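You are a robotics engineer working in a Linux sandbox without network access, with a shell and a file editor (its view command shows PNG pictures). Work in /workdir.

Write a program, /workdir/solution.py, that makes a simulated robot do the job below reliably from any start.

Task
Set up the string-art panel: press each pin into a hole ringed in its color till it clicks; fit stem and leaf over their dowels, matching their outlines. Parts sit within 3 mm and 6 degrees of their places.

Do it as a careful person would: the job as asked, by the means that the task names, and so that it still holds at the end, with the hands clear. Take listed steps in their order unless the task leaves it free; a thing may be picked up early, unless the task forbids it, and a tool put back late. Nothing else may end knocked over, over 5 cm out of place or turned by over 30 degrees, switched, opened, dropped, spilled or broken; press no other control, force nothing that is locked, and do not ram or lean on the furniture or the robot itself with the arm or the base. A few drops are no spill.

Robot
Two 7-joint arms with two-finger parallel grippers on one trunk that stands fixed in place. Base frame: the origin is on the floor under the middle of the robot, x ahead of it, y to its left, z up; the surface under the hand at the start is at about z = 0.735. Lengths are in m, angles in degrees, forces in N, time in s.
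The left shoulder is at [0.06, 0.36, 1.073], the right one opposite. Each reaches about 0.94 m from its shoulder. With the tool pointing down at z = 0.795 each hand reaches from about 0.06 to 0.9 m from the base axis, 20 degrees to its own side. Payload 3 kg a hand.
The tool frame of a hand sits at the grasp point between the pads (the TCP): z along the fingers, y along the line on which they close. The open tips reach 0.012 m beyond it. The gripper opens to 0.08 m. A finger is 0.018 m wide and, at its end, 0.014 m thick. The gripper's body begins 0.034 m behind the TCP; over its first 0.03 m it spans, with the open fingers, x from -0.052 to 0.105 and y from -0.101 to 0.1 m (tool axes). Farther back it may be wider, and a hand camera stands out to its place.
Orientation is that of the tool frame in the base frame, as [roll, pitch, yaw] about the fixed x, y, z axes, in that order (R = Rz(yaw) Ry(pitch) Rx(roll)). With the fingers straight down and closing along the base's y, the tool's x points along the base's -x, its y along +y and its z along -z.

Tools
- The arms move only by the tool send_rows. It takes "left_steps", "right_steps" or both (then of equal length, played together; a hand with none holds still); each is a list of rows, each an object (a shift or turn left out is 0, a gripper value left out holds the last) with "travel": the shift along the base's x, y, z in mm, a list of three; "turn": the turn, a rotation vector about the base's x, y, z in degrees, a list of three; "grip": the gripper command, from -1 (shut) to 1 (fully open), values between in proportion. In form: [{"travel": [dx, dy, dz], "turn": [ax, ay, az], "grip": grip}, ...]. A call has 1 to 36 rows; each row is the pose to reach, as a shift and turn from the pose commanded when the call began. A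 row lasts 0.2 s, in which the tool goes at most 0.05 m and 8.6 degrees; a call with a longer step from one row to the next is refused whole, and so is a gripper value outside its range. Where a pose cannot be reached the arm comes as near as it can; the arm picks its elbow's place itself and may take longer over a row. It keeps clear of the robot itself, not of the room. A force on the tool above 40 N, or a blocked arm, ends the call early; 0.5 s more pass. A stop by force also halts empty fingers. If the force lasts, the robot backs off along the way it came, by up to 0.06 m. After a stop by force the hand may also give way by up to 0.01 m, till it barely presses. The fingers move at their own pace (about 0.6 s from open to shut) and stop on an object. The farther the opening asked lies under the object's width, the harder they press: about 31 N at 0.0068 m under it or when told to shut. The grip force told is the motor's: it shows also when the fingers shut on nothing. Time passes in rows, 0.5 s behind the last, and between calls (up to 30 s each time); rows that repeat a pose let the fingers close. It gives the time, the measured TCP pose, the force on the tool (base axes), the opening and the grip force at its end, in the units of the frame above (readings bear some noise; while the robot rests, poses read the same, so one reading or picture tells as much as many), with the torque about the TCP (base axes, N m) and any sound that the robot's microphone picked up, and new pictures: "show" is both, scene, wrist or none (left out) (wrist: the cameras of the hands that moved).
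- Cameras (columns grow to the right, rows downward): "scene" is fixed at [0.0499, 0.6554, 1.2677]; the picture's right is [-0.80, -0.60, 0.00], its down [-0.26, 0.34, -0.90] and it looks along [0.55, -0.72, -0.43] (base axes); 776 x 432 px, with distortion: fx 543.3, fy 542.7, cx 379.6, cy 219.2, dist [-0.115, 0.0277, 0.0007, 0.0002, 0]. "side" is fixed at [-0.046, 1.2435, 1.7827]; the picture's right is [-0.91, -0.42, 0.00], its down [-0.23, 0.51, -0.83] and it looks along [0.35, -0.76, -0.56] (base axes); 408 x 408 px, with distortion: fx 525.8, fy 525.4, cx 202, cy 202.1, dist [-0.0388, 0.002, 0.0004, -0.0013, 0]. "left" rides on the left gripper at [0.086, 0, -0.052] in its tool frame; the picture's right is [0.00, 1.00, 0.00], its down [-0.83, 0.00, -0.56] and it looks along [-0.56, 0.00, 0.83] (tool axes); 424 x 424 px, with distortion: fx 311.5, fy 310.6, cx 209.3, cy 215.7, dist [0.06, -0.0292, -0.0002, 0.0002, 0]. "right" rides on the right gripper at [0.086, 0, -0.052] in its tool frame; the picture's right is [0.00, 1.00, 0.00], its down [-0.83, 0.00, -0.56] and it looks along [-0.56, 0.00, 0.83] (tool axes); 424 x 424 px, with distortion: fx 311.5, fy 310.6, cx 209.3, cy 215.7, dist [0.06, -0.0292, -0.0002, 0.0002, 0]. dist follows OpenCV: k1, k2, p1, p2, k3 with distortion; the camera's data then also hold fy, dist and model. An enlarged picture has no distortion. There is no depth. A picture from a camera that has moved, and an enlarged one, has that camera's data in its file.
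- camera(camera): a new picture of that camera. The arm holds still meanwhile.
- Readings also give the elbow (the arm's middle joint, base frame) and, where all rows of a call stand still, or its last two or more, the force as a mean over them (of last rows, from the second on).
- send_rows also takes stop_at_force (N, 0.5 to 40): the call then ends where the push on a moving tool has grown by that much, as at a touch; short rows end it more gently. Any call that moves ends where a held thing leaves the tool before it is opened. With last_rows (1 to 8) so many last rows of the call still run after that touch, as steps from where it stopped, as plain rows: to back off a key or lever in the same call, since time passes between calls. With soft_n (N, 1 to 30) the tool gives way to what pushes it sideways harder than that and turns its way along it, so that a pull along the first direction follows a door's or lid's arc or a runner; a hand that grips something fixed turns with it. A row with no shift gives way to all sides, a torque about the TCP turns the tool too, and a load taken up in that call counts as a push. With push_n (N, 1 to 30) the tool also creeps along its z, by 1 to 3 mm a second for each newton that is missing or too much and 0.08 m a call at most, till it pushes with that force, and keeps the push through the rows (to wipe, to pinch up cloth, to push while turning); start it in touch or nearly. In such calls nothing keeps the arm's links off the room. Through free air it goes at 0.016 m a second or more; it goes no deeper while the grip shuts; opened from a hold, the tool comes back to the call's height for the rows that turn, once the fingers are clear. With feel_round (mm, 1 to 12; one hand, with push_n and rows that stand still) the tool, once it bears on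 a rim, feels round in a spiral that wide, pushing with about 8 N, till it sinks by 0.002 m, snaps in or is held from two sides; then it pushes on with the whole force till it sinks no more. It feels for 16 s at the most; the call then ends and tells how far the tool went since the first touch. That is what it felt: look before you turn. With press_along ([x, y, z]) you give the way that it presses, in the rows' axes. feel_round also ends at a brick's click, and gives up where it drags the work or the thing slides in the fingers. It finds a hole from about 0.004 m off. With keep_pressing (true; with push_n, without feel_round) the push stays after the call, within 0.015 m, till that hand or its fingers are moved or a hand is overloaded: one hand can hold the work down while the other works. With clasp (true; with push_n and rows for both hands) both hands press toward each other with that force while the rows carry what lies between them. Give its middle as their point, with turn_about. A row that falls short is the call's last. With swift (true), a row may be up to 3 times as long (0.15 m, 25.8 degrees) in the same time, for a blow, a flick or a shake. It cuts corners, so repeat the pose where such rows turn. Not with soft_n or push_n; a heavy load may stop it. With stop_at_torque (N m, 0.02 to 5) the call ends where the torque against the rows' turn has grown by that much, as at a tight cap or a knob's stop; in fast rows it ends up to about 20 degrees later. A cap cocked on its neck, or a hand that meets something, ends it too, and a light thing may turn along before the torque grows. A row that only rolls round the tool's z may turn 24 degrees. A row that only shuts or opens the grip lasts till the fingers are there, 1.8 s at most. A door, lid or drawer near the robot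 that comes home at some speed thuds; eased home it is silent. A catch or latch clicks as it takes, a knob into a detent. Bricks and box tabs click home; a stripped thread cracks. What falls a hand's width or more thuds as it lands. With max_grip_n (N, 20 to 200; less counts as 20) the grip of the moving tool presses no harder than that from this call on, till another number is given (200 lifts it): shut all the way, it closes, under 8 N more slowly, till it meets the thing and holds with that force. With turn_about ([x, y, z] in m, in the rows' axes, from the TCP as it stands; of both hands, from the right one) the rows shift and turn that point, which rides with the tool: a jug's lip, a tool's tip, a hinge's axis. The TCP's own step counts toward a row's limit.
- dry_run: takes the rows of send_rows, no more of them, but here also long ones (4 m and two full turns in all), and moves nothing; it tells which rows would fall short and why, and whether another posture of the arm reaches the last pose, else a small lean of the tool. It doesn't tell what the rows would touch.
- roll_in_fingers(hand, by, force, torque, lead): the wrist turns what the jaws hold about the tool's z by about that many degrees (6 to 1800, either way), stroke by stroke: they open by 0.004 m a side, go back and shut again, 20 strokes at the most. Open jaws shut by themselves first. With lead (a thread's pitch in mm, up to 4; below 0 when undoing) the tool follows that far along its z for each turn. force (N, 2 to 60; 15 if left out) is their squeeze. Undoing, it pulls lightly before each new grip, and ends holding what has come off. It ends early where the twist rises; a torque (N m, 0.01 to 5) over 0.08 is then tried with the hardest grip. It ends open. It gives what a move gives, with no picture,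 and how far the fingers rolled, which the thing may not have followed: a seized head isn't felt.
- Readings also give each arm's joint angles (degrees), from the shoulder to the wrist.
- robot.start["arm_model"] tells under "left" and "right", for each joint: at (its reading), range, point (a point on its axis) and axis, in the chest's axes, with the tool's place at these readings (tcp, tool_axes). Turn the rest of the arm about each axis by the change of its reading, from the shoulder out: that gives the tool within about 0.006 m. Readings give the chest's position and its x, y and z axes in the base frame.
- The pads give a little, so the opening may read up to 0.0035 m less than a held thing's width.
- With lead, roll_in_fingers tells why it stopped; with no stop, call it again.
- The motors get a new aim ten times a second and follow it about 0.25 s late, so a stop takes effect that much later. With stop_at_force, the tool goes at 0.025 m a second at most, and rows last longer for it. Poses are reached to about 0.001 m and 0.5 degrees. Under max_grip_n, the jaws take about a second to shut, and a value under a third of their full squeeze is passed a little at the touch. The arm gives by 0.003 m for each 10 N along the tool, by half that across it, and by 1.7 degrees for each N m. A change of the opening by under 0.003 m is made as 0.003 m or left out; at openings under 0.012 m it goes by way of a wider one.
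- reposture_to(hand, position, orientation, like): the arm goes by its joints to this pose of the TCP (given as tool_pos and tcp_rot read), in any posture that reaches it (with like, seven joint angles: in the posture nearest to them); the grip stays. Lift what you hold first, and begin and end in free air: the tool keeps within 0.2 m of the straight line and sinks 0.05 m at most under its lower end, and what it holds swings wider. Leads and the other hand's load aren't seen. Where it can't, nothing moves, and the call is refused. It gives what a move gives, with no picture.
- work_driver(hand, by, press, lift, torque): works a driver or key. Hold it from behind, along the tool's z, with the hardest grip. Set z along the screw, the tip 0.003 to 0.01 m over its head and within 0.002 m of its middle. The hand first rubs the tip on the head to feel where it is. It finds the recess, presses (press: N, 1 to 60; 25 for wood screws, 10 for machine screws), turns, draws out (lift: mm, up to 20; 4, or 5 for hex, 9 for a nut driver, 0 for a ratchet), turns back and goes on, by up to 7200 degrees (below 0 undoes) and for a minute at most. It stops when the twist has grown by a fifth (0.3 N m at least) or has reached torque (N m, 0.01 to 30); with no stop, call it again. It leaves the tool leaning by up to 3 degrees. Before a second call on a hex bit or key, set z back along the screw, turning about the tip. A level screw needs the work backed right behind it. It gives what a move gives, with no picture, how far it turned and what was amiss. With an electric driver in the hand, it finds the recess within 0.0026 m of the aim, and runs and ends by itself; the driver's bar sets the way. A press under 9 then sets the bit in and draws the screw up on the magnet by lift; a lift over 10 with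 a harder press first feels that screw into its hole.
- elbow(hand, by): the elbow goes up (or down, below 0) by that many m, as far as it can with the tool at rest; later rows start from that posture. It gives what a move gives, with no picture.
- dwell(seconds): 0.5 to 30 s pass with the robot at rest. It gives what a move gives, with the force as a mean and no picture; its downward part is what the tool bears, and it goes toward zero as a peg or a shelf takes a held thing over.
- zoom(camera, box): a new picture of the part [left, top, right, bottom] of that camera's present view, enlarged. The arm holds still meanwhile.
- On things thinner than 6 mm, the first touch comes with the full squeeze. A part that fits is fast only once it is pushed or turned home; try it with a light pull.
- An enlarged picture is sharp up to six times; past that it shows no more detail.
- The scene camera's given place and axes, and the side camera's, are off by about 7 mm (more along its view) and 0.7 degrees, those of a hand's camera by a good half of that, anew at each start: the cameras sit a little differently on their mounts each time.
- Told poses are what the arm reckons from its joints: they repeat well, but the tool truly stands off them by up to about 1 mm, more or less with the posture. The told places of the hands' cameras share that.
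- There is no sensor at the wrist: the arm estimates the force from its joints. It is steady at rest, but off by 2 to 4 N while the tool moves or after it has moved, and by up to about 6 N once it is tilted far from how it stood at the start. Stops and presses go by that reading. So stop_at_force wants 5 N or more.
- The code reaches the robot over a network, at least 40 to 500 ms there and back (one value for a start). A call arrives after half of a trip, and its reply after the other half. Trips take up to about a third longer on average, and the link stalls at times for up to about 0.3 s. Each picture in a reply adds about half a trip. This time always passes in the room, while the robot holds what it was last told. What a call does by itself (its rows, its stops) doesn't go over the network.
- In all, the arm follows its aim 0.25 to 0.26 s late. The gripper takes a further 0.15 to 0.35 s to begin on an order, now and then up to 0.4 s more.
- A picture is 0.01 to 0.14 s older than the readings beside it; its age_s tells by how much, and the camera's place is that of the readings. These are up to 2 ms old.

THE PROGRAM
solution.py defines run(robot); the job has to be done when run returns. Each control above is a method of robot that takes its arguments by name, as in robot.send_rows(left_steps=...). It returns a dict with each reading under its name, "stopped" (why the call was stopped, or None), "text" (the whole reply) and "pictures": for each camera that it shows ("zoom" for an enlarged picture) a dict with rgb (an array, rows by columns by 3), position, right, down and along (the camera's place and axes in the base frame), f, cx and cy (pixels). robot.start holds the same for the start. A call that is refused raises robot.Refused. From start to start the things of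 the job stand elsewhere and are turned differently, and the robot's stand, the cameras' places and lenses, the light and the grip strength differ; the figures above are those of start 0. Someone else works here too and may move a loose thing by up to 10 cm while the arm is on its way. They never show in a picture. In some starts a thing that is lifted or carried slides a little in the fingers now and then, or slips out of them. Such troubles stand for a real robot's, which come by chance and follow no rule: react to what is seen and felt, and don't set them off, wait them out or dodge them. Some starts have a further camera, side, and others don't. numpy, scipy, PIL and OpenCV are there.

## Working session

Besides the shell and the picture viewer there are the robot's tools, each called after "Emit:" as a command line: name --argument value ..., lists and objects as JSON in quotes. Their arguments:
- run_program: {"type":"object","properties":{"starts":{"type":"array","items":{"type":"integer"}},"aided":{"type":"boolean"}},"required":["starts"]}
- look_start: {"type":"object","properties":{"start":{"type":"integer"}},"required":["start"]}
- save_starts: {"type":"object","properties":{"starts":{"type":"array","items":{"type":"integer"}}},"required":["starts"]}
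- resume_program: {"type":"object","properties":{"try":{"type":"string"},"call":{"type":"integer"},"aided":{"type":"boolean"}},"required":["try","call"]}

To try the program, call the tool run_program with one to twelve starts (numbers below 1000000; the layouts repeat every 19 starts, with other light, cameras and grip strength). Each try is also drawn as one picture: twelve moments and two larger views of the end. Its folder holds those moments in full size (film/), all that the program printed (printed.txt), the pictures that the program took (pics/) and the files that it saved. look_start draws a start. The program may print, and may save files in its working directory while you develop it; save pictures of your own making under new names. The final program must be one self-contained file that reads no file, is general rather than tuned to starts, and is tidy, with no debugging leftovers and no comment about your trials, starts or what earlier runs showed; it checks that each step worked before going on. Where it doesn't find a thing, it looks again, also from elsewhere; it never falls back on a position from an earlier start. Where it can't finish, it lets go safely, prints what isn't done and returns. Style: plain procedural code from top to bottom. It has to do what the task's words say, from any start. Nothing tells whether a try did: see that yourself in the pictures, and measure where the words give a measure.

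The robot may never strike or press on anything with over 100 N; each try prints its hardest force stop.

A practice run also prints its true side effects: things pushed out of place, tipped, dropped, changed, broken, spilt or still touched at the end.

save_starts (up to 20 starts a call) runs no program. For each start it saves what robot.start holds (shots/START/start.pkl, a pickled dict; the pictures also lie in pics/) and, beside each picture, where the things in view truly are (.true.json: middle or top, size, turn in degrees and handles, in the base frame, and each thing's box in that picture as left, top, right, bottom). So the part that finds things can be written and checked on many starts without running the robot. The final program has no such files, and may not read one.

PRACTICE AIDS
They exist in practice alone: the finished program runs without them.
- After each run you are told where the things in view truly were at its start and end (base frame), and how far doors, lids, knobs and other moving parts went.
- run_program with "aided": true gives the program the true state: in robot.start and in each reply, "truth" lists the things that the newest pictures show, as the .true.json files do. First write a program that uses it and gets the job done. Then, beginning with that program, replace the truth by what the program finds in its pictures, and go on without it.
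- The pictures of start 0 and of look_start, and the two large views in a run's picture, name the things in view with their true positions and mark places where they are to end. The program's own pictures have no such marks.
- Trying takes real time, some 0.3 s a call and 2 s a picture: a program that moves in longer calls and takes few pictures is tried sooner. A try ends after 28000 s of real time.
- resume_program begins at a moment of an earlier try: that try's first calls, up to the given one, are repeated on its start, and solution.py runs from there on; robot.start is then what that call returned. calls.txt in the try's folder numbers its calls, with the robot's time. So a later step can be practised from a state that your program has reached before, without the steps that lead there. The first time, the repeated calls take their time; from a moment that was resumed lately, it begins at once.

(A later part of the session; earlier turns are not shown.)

Emit:
run_program --starts '[0,1,2,3,4,5,6,7,8,9]' --aided true

```text
start 0: the program ran to its end; ended at 56 s after 68 calls; force stops 0; side effects: none; picture: runs/004_start0/film.png
truly, at the start (base frame, m): string-art panel middle [0.568, -0.09, 0.749], turned -90.0 degrees; stem cutout middle [0.516, -0.284, 0.741], turned 75.0 degrees; leaf cutout middle [0.705, -0.32, 0.741], turned 12.0 degrees; string pin middle [0.375, 0.014, 0.741], turned 87.0 degrees; string pin middle [0.44, 0.006, 0.741], turned -77.0 degrees; string pin middle [0.417, 0.141, 0.741], turned -123.0 degrees; string pin middle [0.705, 0.035, 0.741], turned 90.0 degrees; string pin middle [0.698, -0.228, 0.741], turned 127.0 degrees; string pin middle [0.398, 0.061, 0.741], turned 176.0 degrees; string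 pin middle [0.47, 0.148, 0.741], turned -163.0 degrees; string pin middle [0.418, -0.082, 0.741], turned -122.0 degrees; string pin middle [0.736, 0.02, 0.741], turned 137.0 degrees; string pin middle [0.397, -0.206, 0.741], turned 163.0 degrees; pumpkin plaque middle [0.654, 0.201, 0.743], turned -10.0 degrees; floss pack middle [0.553, 0.202, 0.743], turned 7.0 degrees; kit box right front ear middle [0.661, 0.341, 0.736], turned to -0.0 degrees (shut 90.0, open 0.0)
truly, at the end (base frame, m): string-art panel middle [0.568, -0.09, 0.749], turned -90.0 degrees; stem cutout middle [0.516, -0.284, 0.741], turned 75.0 degrees; leaf cutout middle [0.705, -0.32, 0.741], turned 12.0 degrees; string pin middle [0.375, 0.014, 0.741], turned 87.0 degrees; string pin middle [0.44, 0.006, 0.741], turned -77.0 degrees; string pin middle [0.417, 0.141, 0.741], turned -123.0 degrees; string pin middle [0.705, 0.035, 0.741], turned 90.0 degrees; string pin middle [0.698, -0.228, 0.741], turned 127.0 degrees; string pin middle [0.398, 0.061, 0.741], turned 176.0 degrees; string pin middle [0.47, 0.148, 0.741], turned -163.0 degrees; string pin middle [0.418, -0.082, 0.741], turned -122.0 degrees; string pin middle [0.736, 0.02, 0.741], turned 137.0 degrees; string pin middle [0.397, -0.206, 0.741], turned 163.0 degrees; pin holder middle [0.548, 0.09, 0.745], turned -90.0 degrees; floss pack middle [0.553, 0.202, 0.743], turned 7.0 degrees; nail tin middle [0.458, 0.2, 0.743], turned -6.0 degrees
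truly, parts that move: kit box right front ear turns from 90 (shut) to 0 (open) degrees: -0 at the start, -0 to -0 on the way, -0 at the end; kit box inner wall turns from 90 (shut) to 0 (open) degrees: -0 at the start, -0 to -0 on the way, -0 at the end; kit box left side turns from 90 (shut) to 0 (open) degrees: -0 at the start, -0 to -0 on the way, -0 at the end; kit box left front ear turns from 90 (shut) to 0 (open) degrees: -0 at the start, -0 to -0 on the way, -0 at the end

start 1: the program ran to its end; ended at 52 s after 68 calls; force stops 0; side effects: none; picture: runs/004_start1/film.png
truly, at the start (base frame, m): string-art panel middle [0.509, -0.081, 0.749], turned -93.0 degrees; stem cutout middle [0.346, -0.195, 0.741], turned 136.0 degrees; leaf cutout middle [0.542, -0.272, 0.741], turned -55.0 degrees; string pin middle [0.348, 0.107, 0.741], turned -165.0 degrees; string pin middle [0.363, 0.011, 0.741], turned -166.0 degrees; string pin middle [0.636, 0.088, 0.741], turned 143.0 degrees; string pin middle [0.335, 0.212, 0.741], turned -83.0 degrees; string pin middle [0.673, 0.184, 0.741], turned 32.0 degrees; string pin middle [0.637, -0.262, 0.741], turned 7.0 degrees; string pin middle [0.458, 0.114, 0.759], turned -111.0 degrees; string pin middle [0.375, 0.156, 0.741], turned 179.0 degrees; string pin middle [0.313, 0.045, 0.741], turned 146.0 degrees; string pin middle [0.647, -0.061, 0.741], turned -43.0 degrees; leaflet middle [0.805, -0.182, 0.868], turned -99.0 degrees; pumpkin plaque middle [0.604, 0.201, 0.743], turned -10.0 degrees; floss pack middle [0.503, 0.202, 0.743], turned 7.0 degrees
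truly, at the end (base frame, m): string-art panel middle [0.509, -0.081, 0.749], turned -93.0 degrees; stem cutout middle [0.346, -0.195, 0.741], turned 136.0 degrees; leaf cutout middle [0.542, -0.272, 0.741], turned -55.0 degrees; string pin middle [0.348, 0.107, 0.741], turned -165.0 degrees; string pin middle [0.363, 0.011, 0.741], turned -166.0 degrees; string pin middle [0.636, 0.088, 0.741], turned 143.0 degrees; string pin middle [0.335, 0.212, 0.741], turned -83.0 degrees; string pin middle [0.673, 0.184, 0.741], turned 32.0 degrees; string pin middle [0.637, -0.262, 0.741], turned 7.0 degrees; string pin middle [0.458, 0.114, 0.759], turned -111.0 degrees; string pin middle [0.375, 0.156, 0.741], turned 179.0 degrees; string pin middle [0.313, 0.045, 0.741], turned 146.0 degrees; string pin middle [0.647, -0.061, 0.741], turned -43.0 degrees; pin holder middle [0.498, 0.09, 0.745], turned -90.0 degrees; leaflet middle [0.805, -0.182, 0.868], turned -99.0 degrees; nail tin middle [0.408, 0.2, 0.743], turned -6.0 degrees
truly, parts that move: kit box inner wall turns from 90 (shut) to 0 (open) degrees: -0 at the start, -0 to -0 on the way, -0 at the end; kit box left side turns from 90 (shut) to 0 (open) degrees: -0 at the start, -0 to -0 on the way, -0 at the end; kit box left front ear turns from 90 (shut) to 0 (open) degrees: -0 at the start, -0 to -0 on the way, -0 at the end

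start 2: the program ran to its end; ended at 52 s after 68 calls; force stops 0; side effects: none; picture: runs/004_start2/film.png
truly, at the start (base frame, m): string-art panel middle [0.618, -0.14, 0.749], turned -90.0 degrees; stem cutout middle [0.513, -0.291, 0.741], turned -116.0 degrees; leaf cutout middle [0.714, -0.345, 0.741], turned -10.0 degrees; string pin middle [0.746, 0.014, 0.741], turned 41.0 degrees; string pin middle [0.471, -0.122, 0.741], turned -131.0 degrees; string pin middle [0.47, 0.08, 0.741], turned -67.0 degrees; string pin middle [0.44, 0.151, 0.741], turned 80.0 degrees; string pin middle [0.454, -0.038, 0.741], turned -67.0 degrees; string pin middle [0.686, 0.094, 0.741], turned -109.0 degrees; string pin middle [0.452, 0.014, 0.741], turned -151.0 degrees; string pin middle [0.733, 0.072, 0.741], turned 104.0 degrees; string pin middle [0.758, -0.166, 0.741], turned -84.0 degrees; string pin middle [0.449, -0.244, 0.741], turned -129.0 degrees; floss pack middle [0.603, 0.152, 0.743], turned 7.0 degrees; kit box inner wall middle [0.608, 0.231, 0.736], turned to -0.0 degrees (shut 90.0, open 0.0); pumpkin plaque middle [0.704, 0.151, 0.743], turned -10.0 degrees
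truly, at the end (base frame, m): string-art panel middle [0.618, -0.14, 0.749], turned -90.0 degrees; stem cutout middle [0.513, -0.291, 0.741], turned -116.0 degrees; leaf cutout middle [0.714, -0.345, 0.741], turned -10.0 degrees; string pin middle [0.746, 0.014, 0.741], turned 41.0 degrees; string pin middle [0.471, -0.122, 0.741], turned -131.0 degrees; string pin middle [0.47, 0.08, 0.741], turned -67.0 degrees; string pin middle [0.44, 0.151, 0.741], turned 80.0 degrees; string pin middle [0.454, -0.038, 0.741], turned -67.0 degrees; string pin middle [0.686, 0.094, 0.741], turned -109.0 degrees; string pin middle [0.452, 0.014, 0.741], turned -151.0 degrees; string pin middle [0.733, 0.072, 0.741], turned 104.0 degrees; string pin middle [0.758, -0.166, 0.741], turned -84.0 degrees; string pin middle [0.449, -0.244, 0.741], turned -129.0 degrees; pin holder middle [0.598, 0.04, 0.745], turned -90.0 degrees; leaflet middle [0.906, -0.107, 0.868], turned -86.0 degrees; floss pack middle [0.603, 0.152, 0.743], turned 7.0 degrees
truly, parts that move: kit box inner wall turns from 90 (shut) to 0 (open) degrees: -0 at the start, -0 to -0 on the way, -0 at the end; kit box left front ear turns from 90 (shut) to 0 (open) degrees: -0 at the start, -0 to -0 on the way, -0 at the end; kit box left side turns from 90 (shut) to 0 (open) degrees: -0 at the start, -0 to -0 on the way, -0 at the end; kit box left back ear turns from 90 (shut) to 0 (open) degrees: 0 at the start, 0 to 0 on the way, 0 at the end

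start 3: the program ran to its end; ended at 51 s after 68 calls; force stops 0; side effects: none; picture: runs/004_start3/film.png
truly, at the start (base frame, m): string-art panel middle [0.562, -0.224, 0.749], turned -89.0 degrees; stem cutout middle [0.55, -0.427, 0.741], turned 46.0 degrees; leaf cutout middle [0.707, -0.074, 0.741], turned 81.0 degrees; string pin middle [0.752, 0.025, 0.741], turned -137.0 degrees; string pin middle [0.702, -0.167, 0.741], turned 147.0 degrees; string pin middle [0.394, -0.295, 0.741], turned -107.0 degrees; string pin middle [0.691, 0.002, 0.741], turned -57.0 degrees; string pin middle [0.405, -0.239, 0.741], turned 111.0 degrees; string pin middle [0.381, 0.082, 0.741], turned -158.0 degrees; string pin middle [0.401, -0.111, 0.741], turned -170.0 degrees; string pin middle [0.4, -0.023, 0.741], turned -59.0 degrees; string pin middle [0.536, 0.056, 0.741], turned -102.0 degrees; string pin middle [0.666, -0.051, 0.741], turned 7.0 degrees; floss pack middle [0.553, 0.102, 0.743], turned 7.0 degrees; pumpkin plaque middle [0.654, 0.101, 0.743], turned -10.0 degrees; nail tin middle [0.458, 0.1, 0.743], turned -6.0 degrees
truly, at the end (base frame, m): string-art panel middle [0.562, -0.224, 0.749], turned -89.0 degrees; stem cutout middle [0.55, -0.427, 0.741], turned 46.0 degrees; leaf cutout middle [0.707, -0.074, 0.741], turned 81.0 degrees; string pin middle [0.752, 0.025, 0.741], turned -137.0 degrees; string pin middle [0.702, -0.167, 0.741], turned 147.0 degrees; string pin middle [0.394, -0.295, 0.741], turned -107.0 degrees; string pin middle [0.691, 0.002, 0.741], turned -57.0 degrees; string pin middle [0.405, -0.239, 0.741], turned 111.0 degrees; string pin middle [0.381, 0.082, 0.741], turned -158.0 degrees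; string pin middle [0.401, -0.111, 0.741], turned -170.0 degrees; string pin middle [0.4, -0.023, 0.741], turned -59.0 degrees; string pin middle [0.536, 0.056, 0.741], turned -102.0 degrees; string pin middle [0.666, -0.051, 0.741], turned 7.0 degrees; pin holder middle [0.551, -0.019, 0.745], turned -89.0 degrees; leaflet middle [0.84, -0.25, 0.868], turned -90.0 degrees; nail tin middle [0.458, 0.1, 0.743], turned -6.0 degrees
truly, parts that move: kit box right front ear turns from 90 (shut) to 0 (open) degrees: -0 at the start, -0 to -0 on the way, -0 at the end; kit box left front ear turns from 90 (shut) to 0 (open) degrees: -0 at the start, -0 to -0 on the way, -0 at the end; kit box inner wall turns from 90 (shut) to 0 (open) degrees: -0 at the start, -0 to -0 on the way, -0 at the end; kit box left side turns from 90 (shut) to 0 (open) degrees: -0 at the start, -0 to -0 on the way, -0 at the end

start 4: the program ran to its end; ended at 57 s after 68 calls; force stops 0; side effects: none; picture: runs/004_start4/film.png
truly, at the start (base frame, m): string-art panel middle [0.568, -0.09, 0.749], turned -90.0 degrees; stem cutout middle [0.412, -0.092, 0.741], turned -53.0 degrees; leaf cutout middle [0.665, -0.29, 0.741], turned 157.0 degrees; string pin middle [0.598, 0.037, 0.741], turned -48.0 degrees; string pin middle [0.691, 0.128, 0.741], turned 106.0 degrees; string pin middle [0.415, -0.16, 0.741], turned -135.0 degrees; string pin middle [0.395, 0.085, 0.741], turned 54.0 degrees; string pin middle [0.718, -0.006, 0.741], turned -63.0 degrees; string pin middle [0.394, 0.034, 0.741], turned -153.0 degrees; string pin middle [0.532, 0.16, 0.742], turned 31.0 degrees; string pin middle [0.399, 0.151, 0.741], turned -147.0 degrees; string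 pin middle [0.711, 0.046, 0.741], turned 39.0 degrees; string pin middle [0.716, -0.116, 0.741], turned -131.0 degrees; nail tin middle [0.458, 0.2, 0.743], turned -6.0 degrees; floss pack middle [0.553, 0.202, 0.743], turned 7.0 degrees; kit box inner wall middle [0.558, 0.281, 0.736], turned to -0.0 degrees (shut 90.0, open 0.0)
truly, at the end (base frame, m): string-art panel middle [0.568, -0.09, 0.749], turned -90.0 degrees; stem cutout middle [0.412, -0.092, 0.741], turned -53.0 degrees; leaf cutout middle [0.665, -0.29, 0.741], turned 157.0 degrees; string pin middle [0.598, 0.037, 0.741], turned -48.0 degrees; string pin middle [0.691, 0.128, 0.741], turned 106.0 degrees; string pin middle [0.415, -0.16, 0.741], turned -135.0 degrees; string pin middle [0.395, 0.085, 0.741], turned 54.0 degrees; string pin middle [0.718, -0.006, 0.741], turned -63.0 degrees; string pin middle [0.394, 0.034, 0.741], turned -153.0 degrees; string pin middle [0.532, 0.16, 0.742], turned 31.0 degrees; string pin middle [0.399, 0.151, 0.741], turned -147.0 degrees; string pin middle [0.711, 0.046, 0.741], turned 39.0 degrees; string pin middle [0.716, -0.116, 0.741], turned -131.0 degrees; pin holder middle [0.548, 0.09, 0.745], turned -90.0 degrees; leaflet middle [0.863, -0.118, 0.868], turned -85.0 degrees; floss pack middle [0.553, 0.202, 0.743], turned 7.0 degrees
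truly, parts that move: kit box inner wall turns from 90 (shut) to 0 (open) degrees: -0 at the start, -0 to -0 on the way, -0 at the end; kit box left front ear turns from 90 (shut) to 0 (open) degrees: -0 at the start, -0 to -0 on the way, -0 at the end; kit box left side turns from 90 (shut) to 0 (open) degrees: -0 at the start, -0 to -0 on the way, -0 at the end

start 5: the program ran to its end; ended at 54 s after 68 calls; force stops 0; side effects: none; picture: runs/004_start5/film.png
truly, at the start (base frame, m): string-art panel middle [0.574, -0.131, 0.749], turned -90.0 degrees; stem cutout middle [0.637, -0.318, 0.741], turned -97.0 degrees; leaf cutout middle [0.418, -0.291, 0.741], turned 66.0 degrees; string pin middle [0.497, -0.282, 0.741], turned -146.0 degrees; string pin middle [0.407, 0.069, 0.741], turned 167.0 degrees; string pin middle [0.429, -0.088, 0.741], turned -106.0 degrees; string pin middle [0.381, 0.015, 0.741], turned -135.0 degrees; string pin middle [0.494, 0.006, 0.741], turned -75.0 degrees; string pin middle [0.441, -0.148, 0.741], turned 134.0 degrees; string pin middle [0.403, -0.153, 0.741], turned -138.0 degrees; string pin middle [0.429, -0.031, 0.741], turned 160.0 degrees; string pin middle [0.697, 0.1, 0.741], turned -63.0 degrees; string pin middle [0.719, -0.043, 0.741], turned 169.0 degrees; pin holder middle [0.548, 0.09, 0.745], turned -90.0 degrees; nail tin middle [0.458, 0.2, 0.743], turned -6.0 degrees; floss pack middle [0.553, 0.202, 0.743], turned 7.0 degrees
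truly, at the end (base frame, m): string-art panel middle [0.574, -0.131, 0.749], turned -90.0 degrees; stem cutout middle [0.637, -0.318, 0.741], turned -97.0 degrees; leaf cutout middle [0.418, -0.291, 0.741], turned 66.0 degrees; string pin middle [0.497, -0.282, 0.741], turned -146.0 degrees; string pin middle [0.407, 0.069, 0.741], turned 167.0 degrees; string pin middle [0.429, -0.088, 0.741], turned -106.0 degrees; string pin middle [0.381, 0.015, 0.741], turned -135.0 degrees; string pin middle [0.494, 0.006, 0.741], turned -75.0 degrees; string pin middle [0.441, -0.148, 0.741], turned 134.0 degrees; string pin middle [0.403, -0.153, 0.741], turned -138.0 degrees; string pin middle [0.429, -0.031, 0.741], turned 160.0 degrees; string pin middle [0.697, 0.1, 0.741], turned -63.0 degrees; string pin middle [0.719, -0.043, 0.741], turned 169.0 degrees; pin holder middle [0.548, 0.09, 0.745], turned -90.0 degrees; leaflet middle [0.861, -0.126, 0.868], turned -92.0 degrees; floss pack middle [0.553, 0.202, 0.743], turned 7.0 degrees
truly, parts that move: kit box inner wall turns from 90 (shut) to 0 (open) degrees: -0 at the start, -0 to -0 on the way, -0 at the end; kit box left side turns from 90 (shut) to 0 (open) degrees: -0 at the start, -0 to -0 on the way, -0 at the end; kit box left front ear turns from 90 (shut) to 0 (open) degrees: -0 at the start, -0 to -0 on the way, -0 at the end

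start 6: the program ran to its end; ended at 63 s after 68 calls; force stops 0; side effects: none; picture: runs/004_start6/film.png
truly, at the start (base frame, m): string-art panel middle [0.508, -0.1, 0.749], turned -93.0 degrees; stem cutout middle [0.356, -0.273, 0.741], turned -88.0 degrees; leaf cutout middle [0.532, -0.282, 0.741], turned -23.0 degrees; string pin middle [0.485, 0.153, 0.741], turned -63.0 degrees; string pin middle [0.405, 0.148, 0.741], turned -136.0 degrees; string pin middle [0.36, -0.132, 0.741], turned 105.0 degrees; string pin middle [0.337, 0.162, 0.741], turned -171.0 degrees; string pin middle [0.65, -0.179, 0.741], turned 164.0 degrees; string pin middle [0.367, 0.072, 0.741], turned 172.0 degrees; string pin middle [0.67, 0.012, 0.741], turned -139.0 degrees; string pin middle [0.348, 0.017, 0.741], turned 155.0 degrees; string pin middle [0.625, -0.281, 0.741], turned -42.0 degrees; string pin middle [0.333, -0.07, 0.741], turned 172.0 degrees; kit box inner wall middle [0.508, 0.281, 0.736], turned to -0.0 degrees (shut 90.0, open 0.0); kit box wall top middle [0.508, 0.31, 0.736], turned to -0.0 degrees (shut 90.0, open 0.0); floss pack middle [0.503, 0.202, 0.743], turned 7.0 degrees
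truly, at the end (base frame, m): string-art panel middle [0.508, -0.1, 0.749], turned -93.0 degrees; stem cutout middle [0.356, -0.273, 0.741], turned -88.0 degrees; leaf cutout middle [0.532, -0.282, 0.741], turned -23.0 degrees; string pin middle [0.485, 0.153, 0.741], turned -63.0 degrees; string pin middle [0.405, 0.148, 0.741], turned -136.0 degrees; string pin middle [0.36, -0.132, 0.741], turned 105.0 degrees; string pin middle [0.337, 0.162, 0.741], turned -171.0 degrees; string pin middle [0.65, -0.179, 0.741], turned 164.0 degrees; string pin middle [0.367, 0.072, 0.741], turned 172.0 degrees; string pin middle [0.67, 0.012, 0.741], turned -139.0 degrees; string pin middle [0.348, 0.017, 0.741], turned 155.0 degrees; string pin middle [0.625, -0.281, 0.741], turned -42.0 degrees; string pin middle [0.333, -0.07, 0.741], turned 172.0 degrees; pin holder middle [0.498, 0.09, 0.745], turned -90.0 degrees; leaflet middle [0.815, -0.059, 0.868], turned -88.0 degrees; nail tin middle [0.408, 0.2, 0.743], turned -6.0 degrees
truly, parts that move: kit box inner wall turns from 90 (shut) to 0 (open) degrees: -0 at the start, -0 to -0 on the way, -0 at the end; kit box wall top turns from 90 (shut) to 0 (open) degrees: -0 at the start, -0 to -0 on the way, -0 at the end; kit box right front ear turns from 90 (shut) to 0 (open) degrees: -0 at the start, -0 to -0 on the way, -0 at the end; kit box left side turns from 90 (shut) to 0 (open) degrees: -0 at the start, -0 to -0 on the way, -0 at the end; kit box left front ear turns from 90 (shut) to 0 (open) degrees: -0 at the start, -0 to -0 on the way, -0 at the end

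start 7: the program ran to its end; ended at 77 s after 68 calls; force stops 0; side effects: none; picture: runs/004_start7/film.png
truly, at the start (base frame, m): string-art panel middle [0.468, -0.09, 0.749], turned -90.0 degrees; stem cutout middle [0.501, -0.314, 0.741], turned 5.0 degrees; leaf cutout middle [0.376, -0.303, 0.741], turned 53.0 degrees; string pin middle [0.315, -0.145, 0.741], turned -151.0 degrees; string pin middle [0.287, 0.034, 0.741], turned -174.0 degrees; string pin middle [0.61, -0.188, 0.741], turned -110.0 degrees; string pin middle [0.601, 0.043, 0.741], turned 43.0 degrees; string pin middle [0.463, 0.15, 0.741], turned 61.0 degrees; string pin middle [0.611, -0.037, 0.741], turned 121.0 degrees; string pin middle [0.593, 0.075, 0.741], turned 91.0 degrees; string pin middle [0.473, -0.249, 0.741], turned -92.0 degrees; string pin middle [0.292, 0.146, 0.741], turned 139.0 degrees; string pin middle [0.319, -0.037, 0.741], turned -141.0 degrees; pumpkin plaque middle [0.554, 0.201, 0.743], turned -10.0 degrees; floss pack middle [0.453, 0.202, 0.743], turned 7.0 degrees; pin holder middle [0.448, 0.09, 0.745], turned -90.0 degrees
truly, at the end (base frame, m): string-art panel middle [0.468, -0.09, 0.749], turned -90.0 degrees; stem cutout middle [0.501, -0.314, 0.741], turned 5.0 degrees; leaf cutout middle [0.376, -0.303, 0.741], turned 53.0 degrees; string pin middle [0.315, -0.145, 0.741], turned -151.0 degrees; string pin middle [0.287, 0.034, 0.741], turned -174.0 degrees; string pin middle [0.61, -0.188, 0.741], turned -110.0 degrees; string pin middle [0.601, 0.043, 0.741], turned 43.0 degrees; string pin middle [0.463, 0.15, 0.741], turned 61.0 degrees; string pin middle [0.611, -0.037, 0.741], turned 121.0 degrees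; string pin middle [0.593, 0.075, 0.741], turned 91.0 degrees; string pin middle [0.473, -0.249, 0.741], turned -92.0 degrees; string pin middle [0.292, 0.146, 0.741], turned 139.0 degrees; string pin middle [0.319, -0.037, 0.741], turned -141.0 degrees; pin holder middle [0.448, 0.09, 0.745], turned -90.0 degrees; floss pack middle [0.453, 0.202, 0.743], turned 7.0 degrees; nail tin middle [0.358, 0.2, 0.743], turned -6.0 degrees
truly, parts that move: kit box right front ear turns from 90 (shut) to 0 (open) degrees: -0 at the start, -0 to -0 on the way, -0 at the end; kit box front wall turns from 90 (shut) to 0 (open) degrees: -0 at the start, -0 to -0 on the way, -0 at the end; kit box left side turns from 90 (shut) to 0 (open) degrees: -0 at the start, -0 to -0 on the way, -0 at the end

start 8: the program ran to its end; ended at 66 s after 68 calls; force stops 0; side effects: none; picture: runs/004_start8/film.png
truly, at the start (base frame, m): string-art panel middle [0.568, -0.09, 0.749], turned -90.0 degrees; stem cutout middle [0.673, -0.275, 0.741], turned -137.0 degrees; leaf cutout middle [0.498, -0.298, 0.741], turned 34.0 degrees; string pin middle [0.727, -0.052, 0.741], turned 107.0 degrees; string pin middle [0.437, -0.067, 0.741], turned -179.0 degrees; string pin middle [0.405, 0.002, 0.741], turned -134.0 degrees; string pin middle [0.431, 0.152, 0.741], turned 131.0 degrees; string pin middle [0.757, 0.085, 0.741], turned -60.0 degrees; string pin middle [0.391, 0.079, 0.741], turned -81.0 degrees; string pin middle [0.392, -0.037, 0.741], turned 133.0 degrees; string pin middle [0.701, -0.174, 0.741], turned 116.0 degrees; string pin middle [0.432, -0.242, 0.741], turned 67.0 degrees; string pin middle [0.383, 0.129, 0.741], turned -69.0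 degrees; pumpkin plaque middle [0.654, 0.201, 0.743], turned -10.0 degrees; kit box inner wall middle [0.558, 0.281, 0.736], turned to -0.0 degrees (shut 90.0, open 0.0); floss pack middle [0.553, 0.202, 0.743], turned 7.0 degrees
truly, at the end (base frame, m): string-art panel middle [0.568, -0.09, 0.749], turned -90.0 degrees; stem cutout middle [0.673, -0.275, 0.741], turned -137.0 degrees; leaf cutout middle [0.498, -0.298, 0.741], turned 34.0 degrees; string pin middle [0.727, -0.052, 0.741], turned 107.0 degrees; string pin middle [0.437, -0.067, 0.741], turned -179.0 degrees; string pin middle [0.405, 0.002, 0.741], turned -134.0 degrees; string pin middle [0.431, 0.152, 0.741], turned 131.0 degrees; string pin middle [0.757, 0.085, 0.741], turned -60.0 degrees; string pin middle [0.391, 0.079, 0.741], turned -81.0 degrees; string pin middle [0.392, -0.037, 0.741], turned 133.0 degrees; string pin middle [0.701, -0.174, 0.741], turned 116.0 degrees; string pin middle [0.432, -0.242, 0.741], turned 67.0 degrees; string pin middle [0.383, 0.129, 0.741], turned -69.0 degrees; pin holder middle [0.548, 0.09, 0.745], turned -90.0 degrees; leaflet middle [0.857, -0.19, 0.868], turned -90.0 degrees; floss pack middle [0.553, 0.202, 0.743], turned 7.0 degrees
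truly, parts that move: kit box inner wall turns from 90 (shut) to 0 (open) degrees: -0 at the start, -0 to -0 on the way, -0 at the end; kit box wall top turns from 90 (shut) to 0 (open) degrees: -0 at the start, -0 to -0 on the way, -0 at the end; kit box left side turns from 90 (shut) to 0 (open) degrees: -0 at the start, -0 to -0 on the way, -0 at the end; kit box left front ear turns from 90 (shut) to 0 (open) degrees: -0 at the start, -0 to -0 on the way, -0 at the end

start 9: the program ran to its end; ended at 58 s after 68 calls; force stops 0; side effects: none; picture: runs/004_start9/film.png
truly, at the start (base frame, m): string-art panel middle [0.568, -0.09, 0.749], turned -90.0 degrees; stem cutout middle [0.467, -0.264, 0.741], turned 84.0 degrees; leaf cutout middle [0.413, -0.339, 0.741], turned 27.0 degrees; string pin middle [0.398, -0.117, 0.741], turned 75.0 degrees; string pin middle [0.418, -0.185, 0.741], turned -120.0 degrees; string pin middle [0.616, 0.041, 0.741], turned -139.0 degrees; string pin middle [0.393, -0.013, 0.741], turned 168.0 degrees; string pin middle [0.713, -0.113, 0.741], turned -41.0 degrees; string pin middle [0.441, 0.076, 0.741], turned 48.0 degrees; string pin middle [0.524, 0.154, 0.741], turned 146.0 degrees; string pin middle [0.705, 0.025, 0.741], turned -49.0 degrees; string pin middle [0.397, 0.036, 0.741], turned -57.0 degrees; string pin middle [0.393, 0.136, 0.741], turned -4.0 degrees; floss pack middle [0.553, 0.202, 0.743], turned 7.0 degrees; pumpkin plaque middle [0.654, 0.201, 0.743], turned -10.0 degrees; pin holder middle [0.548, 0.09, 0.745], turned -90.0 degrees
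truly, at the end (base frame, m): string-art panel middle [0.568, -0.09, 0.749], turned -90.0 degrees; stem cutout middle [0.467, -0.264, 0.741], turned 84.0 degrees; leaf cutout middle [0.413, -0.339, 0.741], turned 27.0 degrees; string pin middle [0.398, -0.117, 0.741], turned 75.0 degrees; string pin middle [0.418, -0.185, 0.741], turned -120.0 degrees; string pin middle [0.616, 0.041, 0.741], turned -139.0 degrees; string pin middle [0.393, -0.013, 0.741], turned 168.0 degrees; string pin middle [0.713, -0.113, 0.741], turned -41.0 degrees; string pin middle [0.441, 0.076, 0.741], turned 48.0 degrees; string pin middle [0.524, 0.154, 0.741], turned 146.0 degrees; string pin middle [0.705, 0.025, 0.741], turned -49.0 degrees; string pin middle [0.397, 0.036, 0.741], turned -57.0 degrees; string pin middle [0.393, 0.136, 0.741], turned -4.0 degrees; pin holder middle [0.548, 0.09, 0.745], turned -90.0 degrees; leaflet middle [0.86, -0.069, 0.868], turned -95.0 degrees; floss pack middle [0.553, 0.202, 0.743], turned 7.0 degrees
truly, parts that move: kit box inner wall turns from 90 (shut) to 0 (open) degrees: -0 at the start, -0 to -0 on the way, -0 at the end; kit box left side turns from 90 (shut) to 0 (open) degrees: -0 at the start, -0 to -0 on the way, -0 at the end; kit box left front ear turns from 90 (shut) to 0 (open) degrees: -0 at the start, -0 to -0 on the way, -0 at the end
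```

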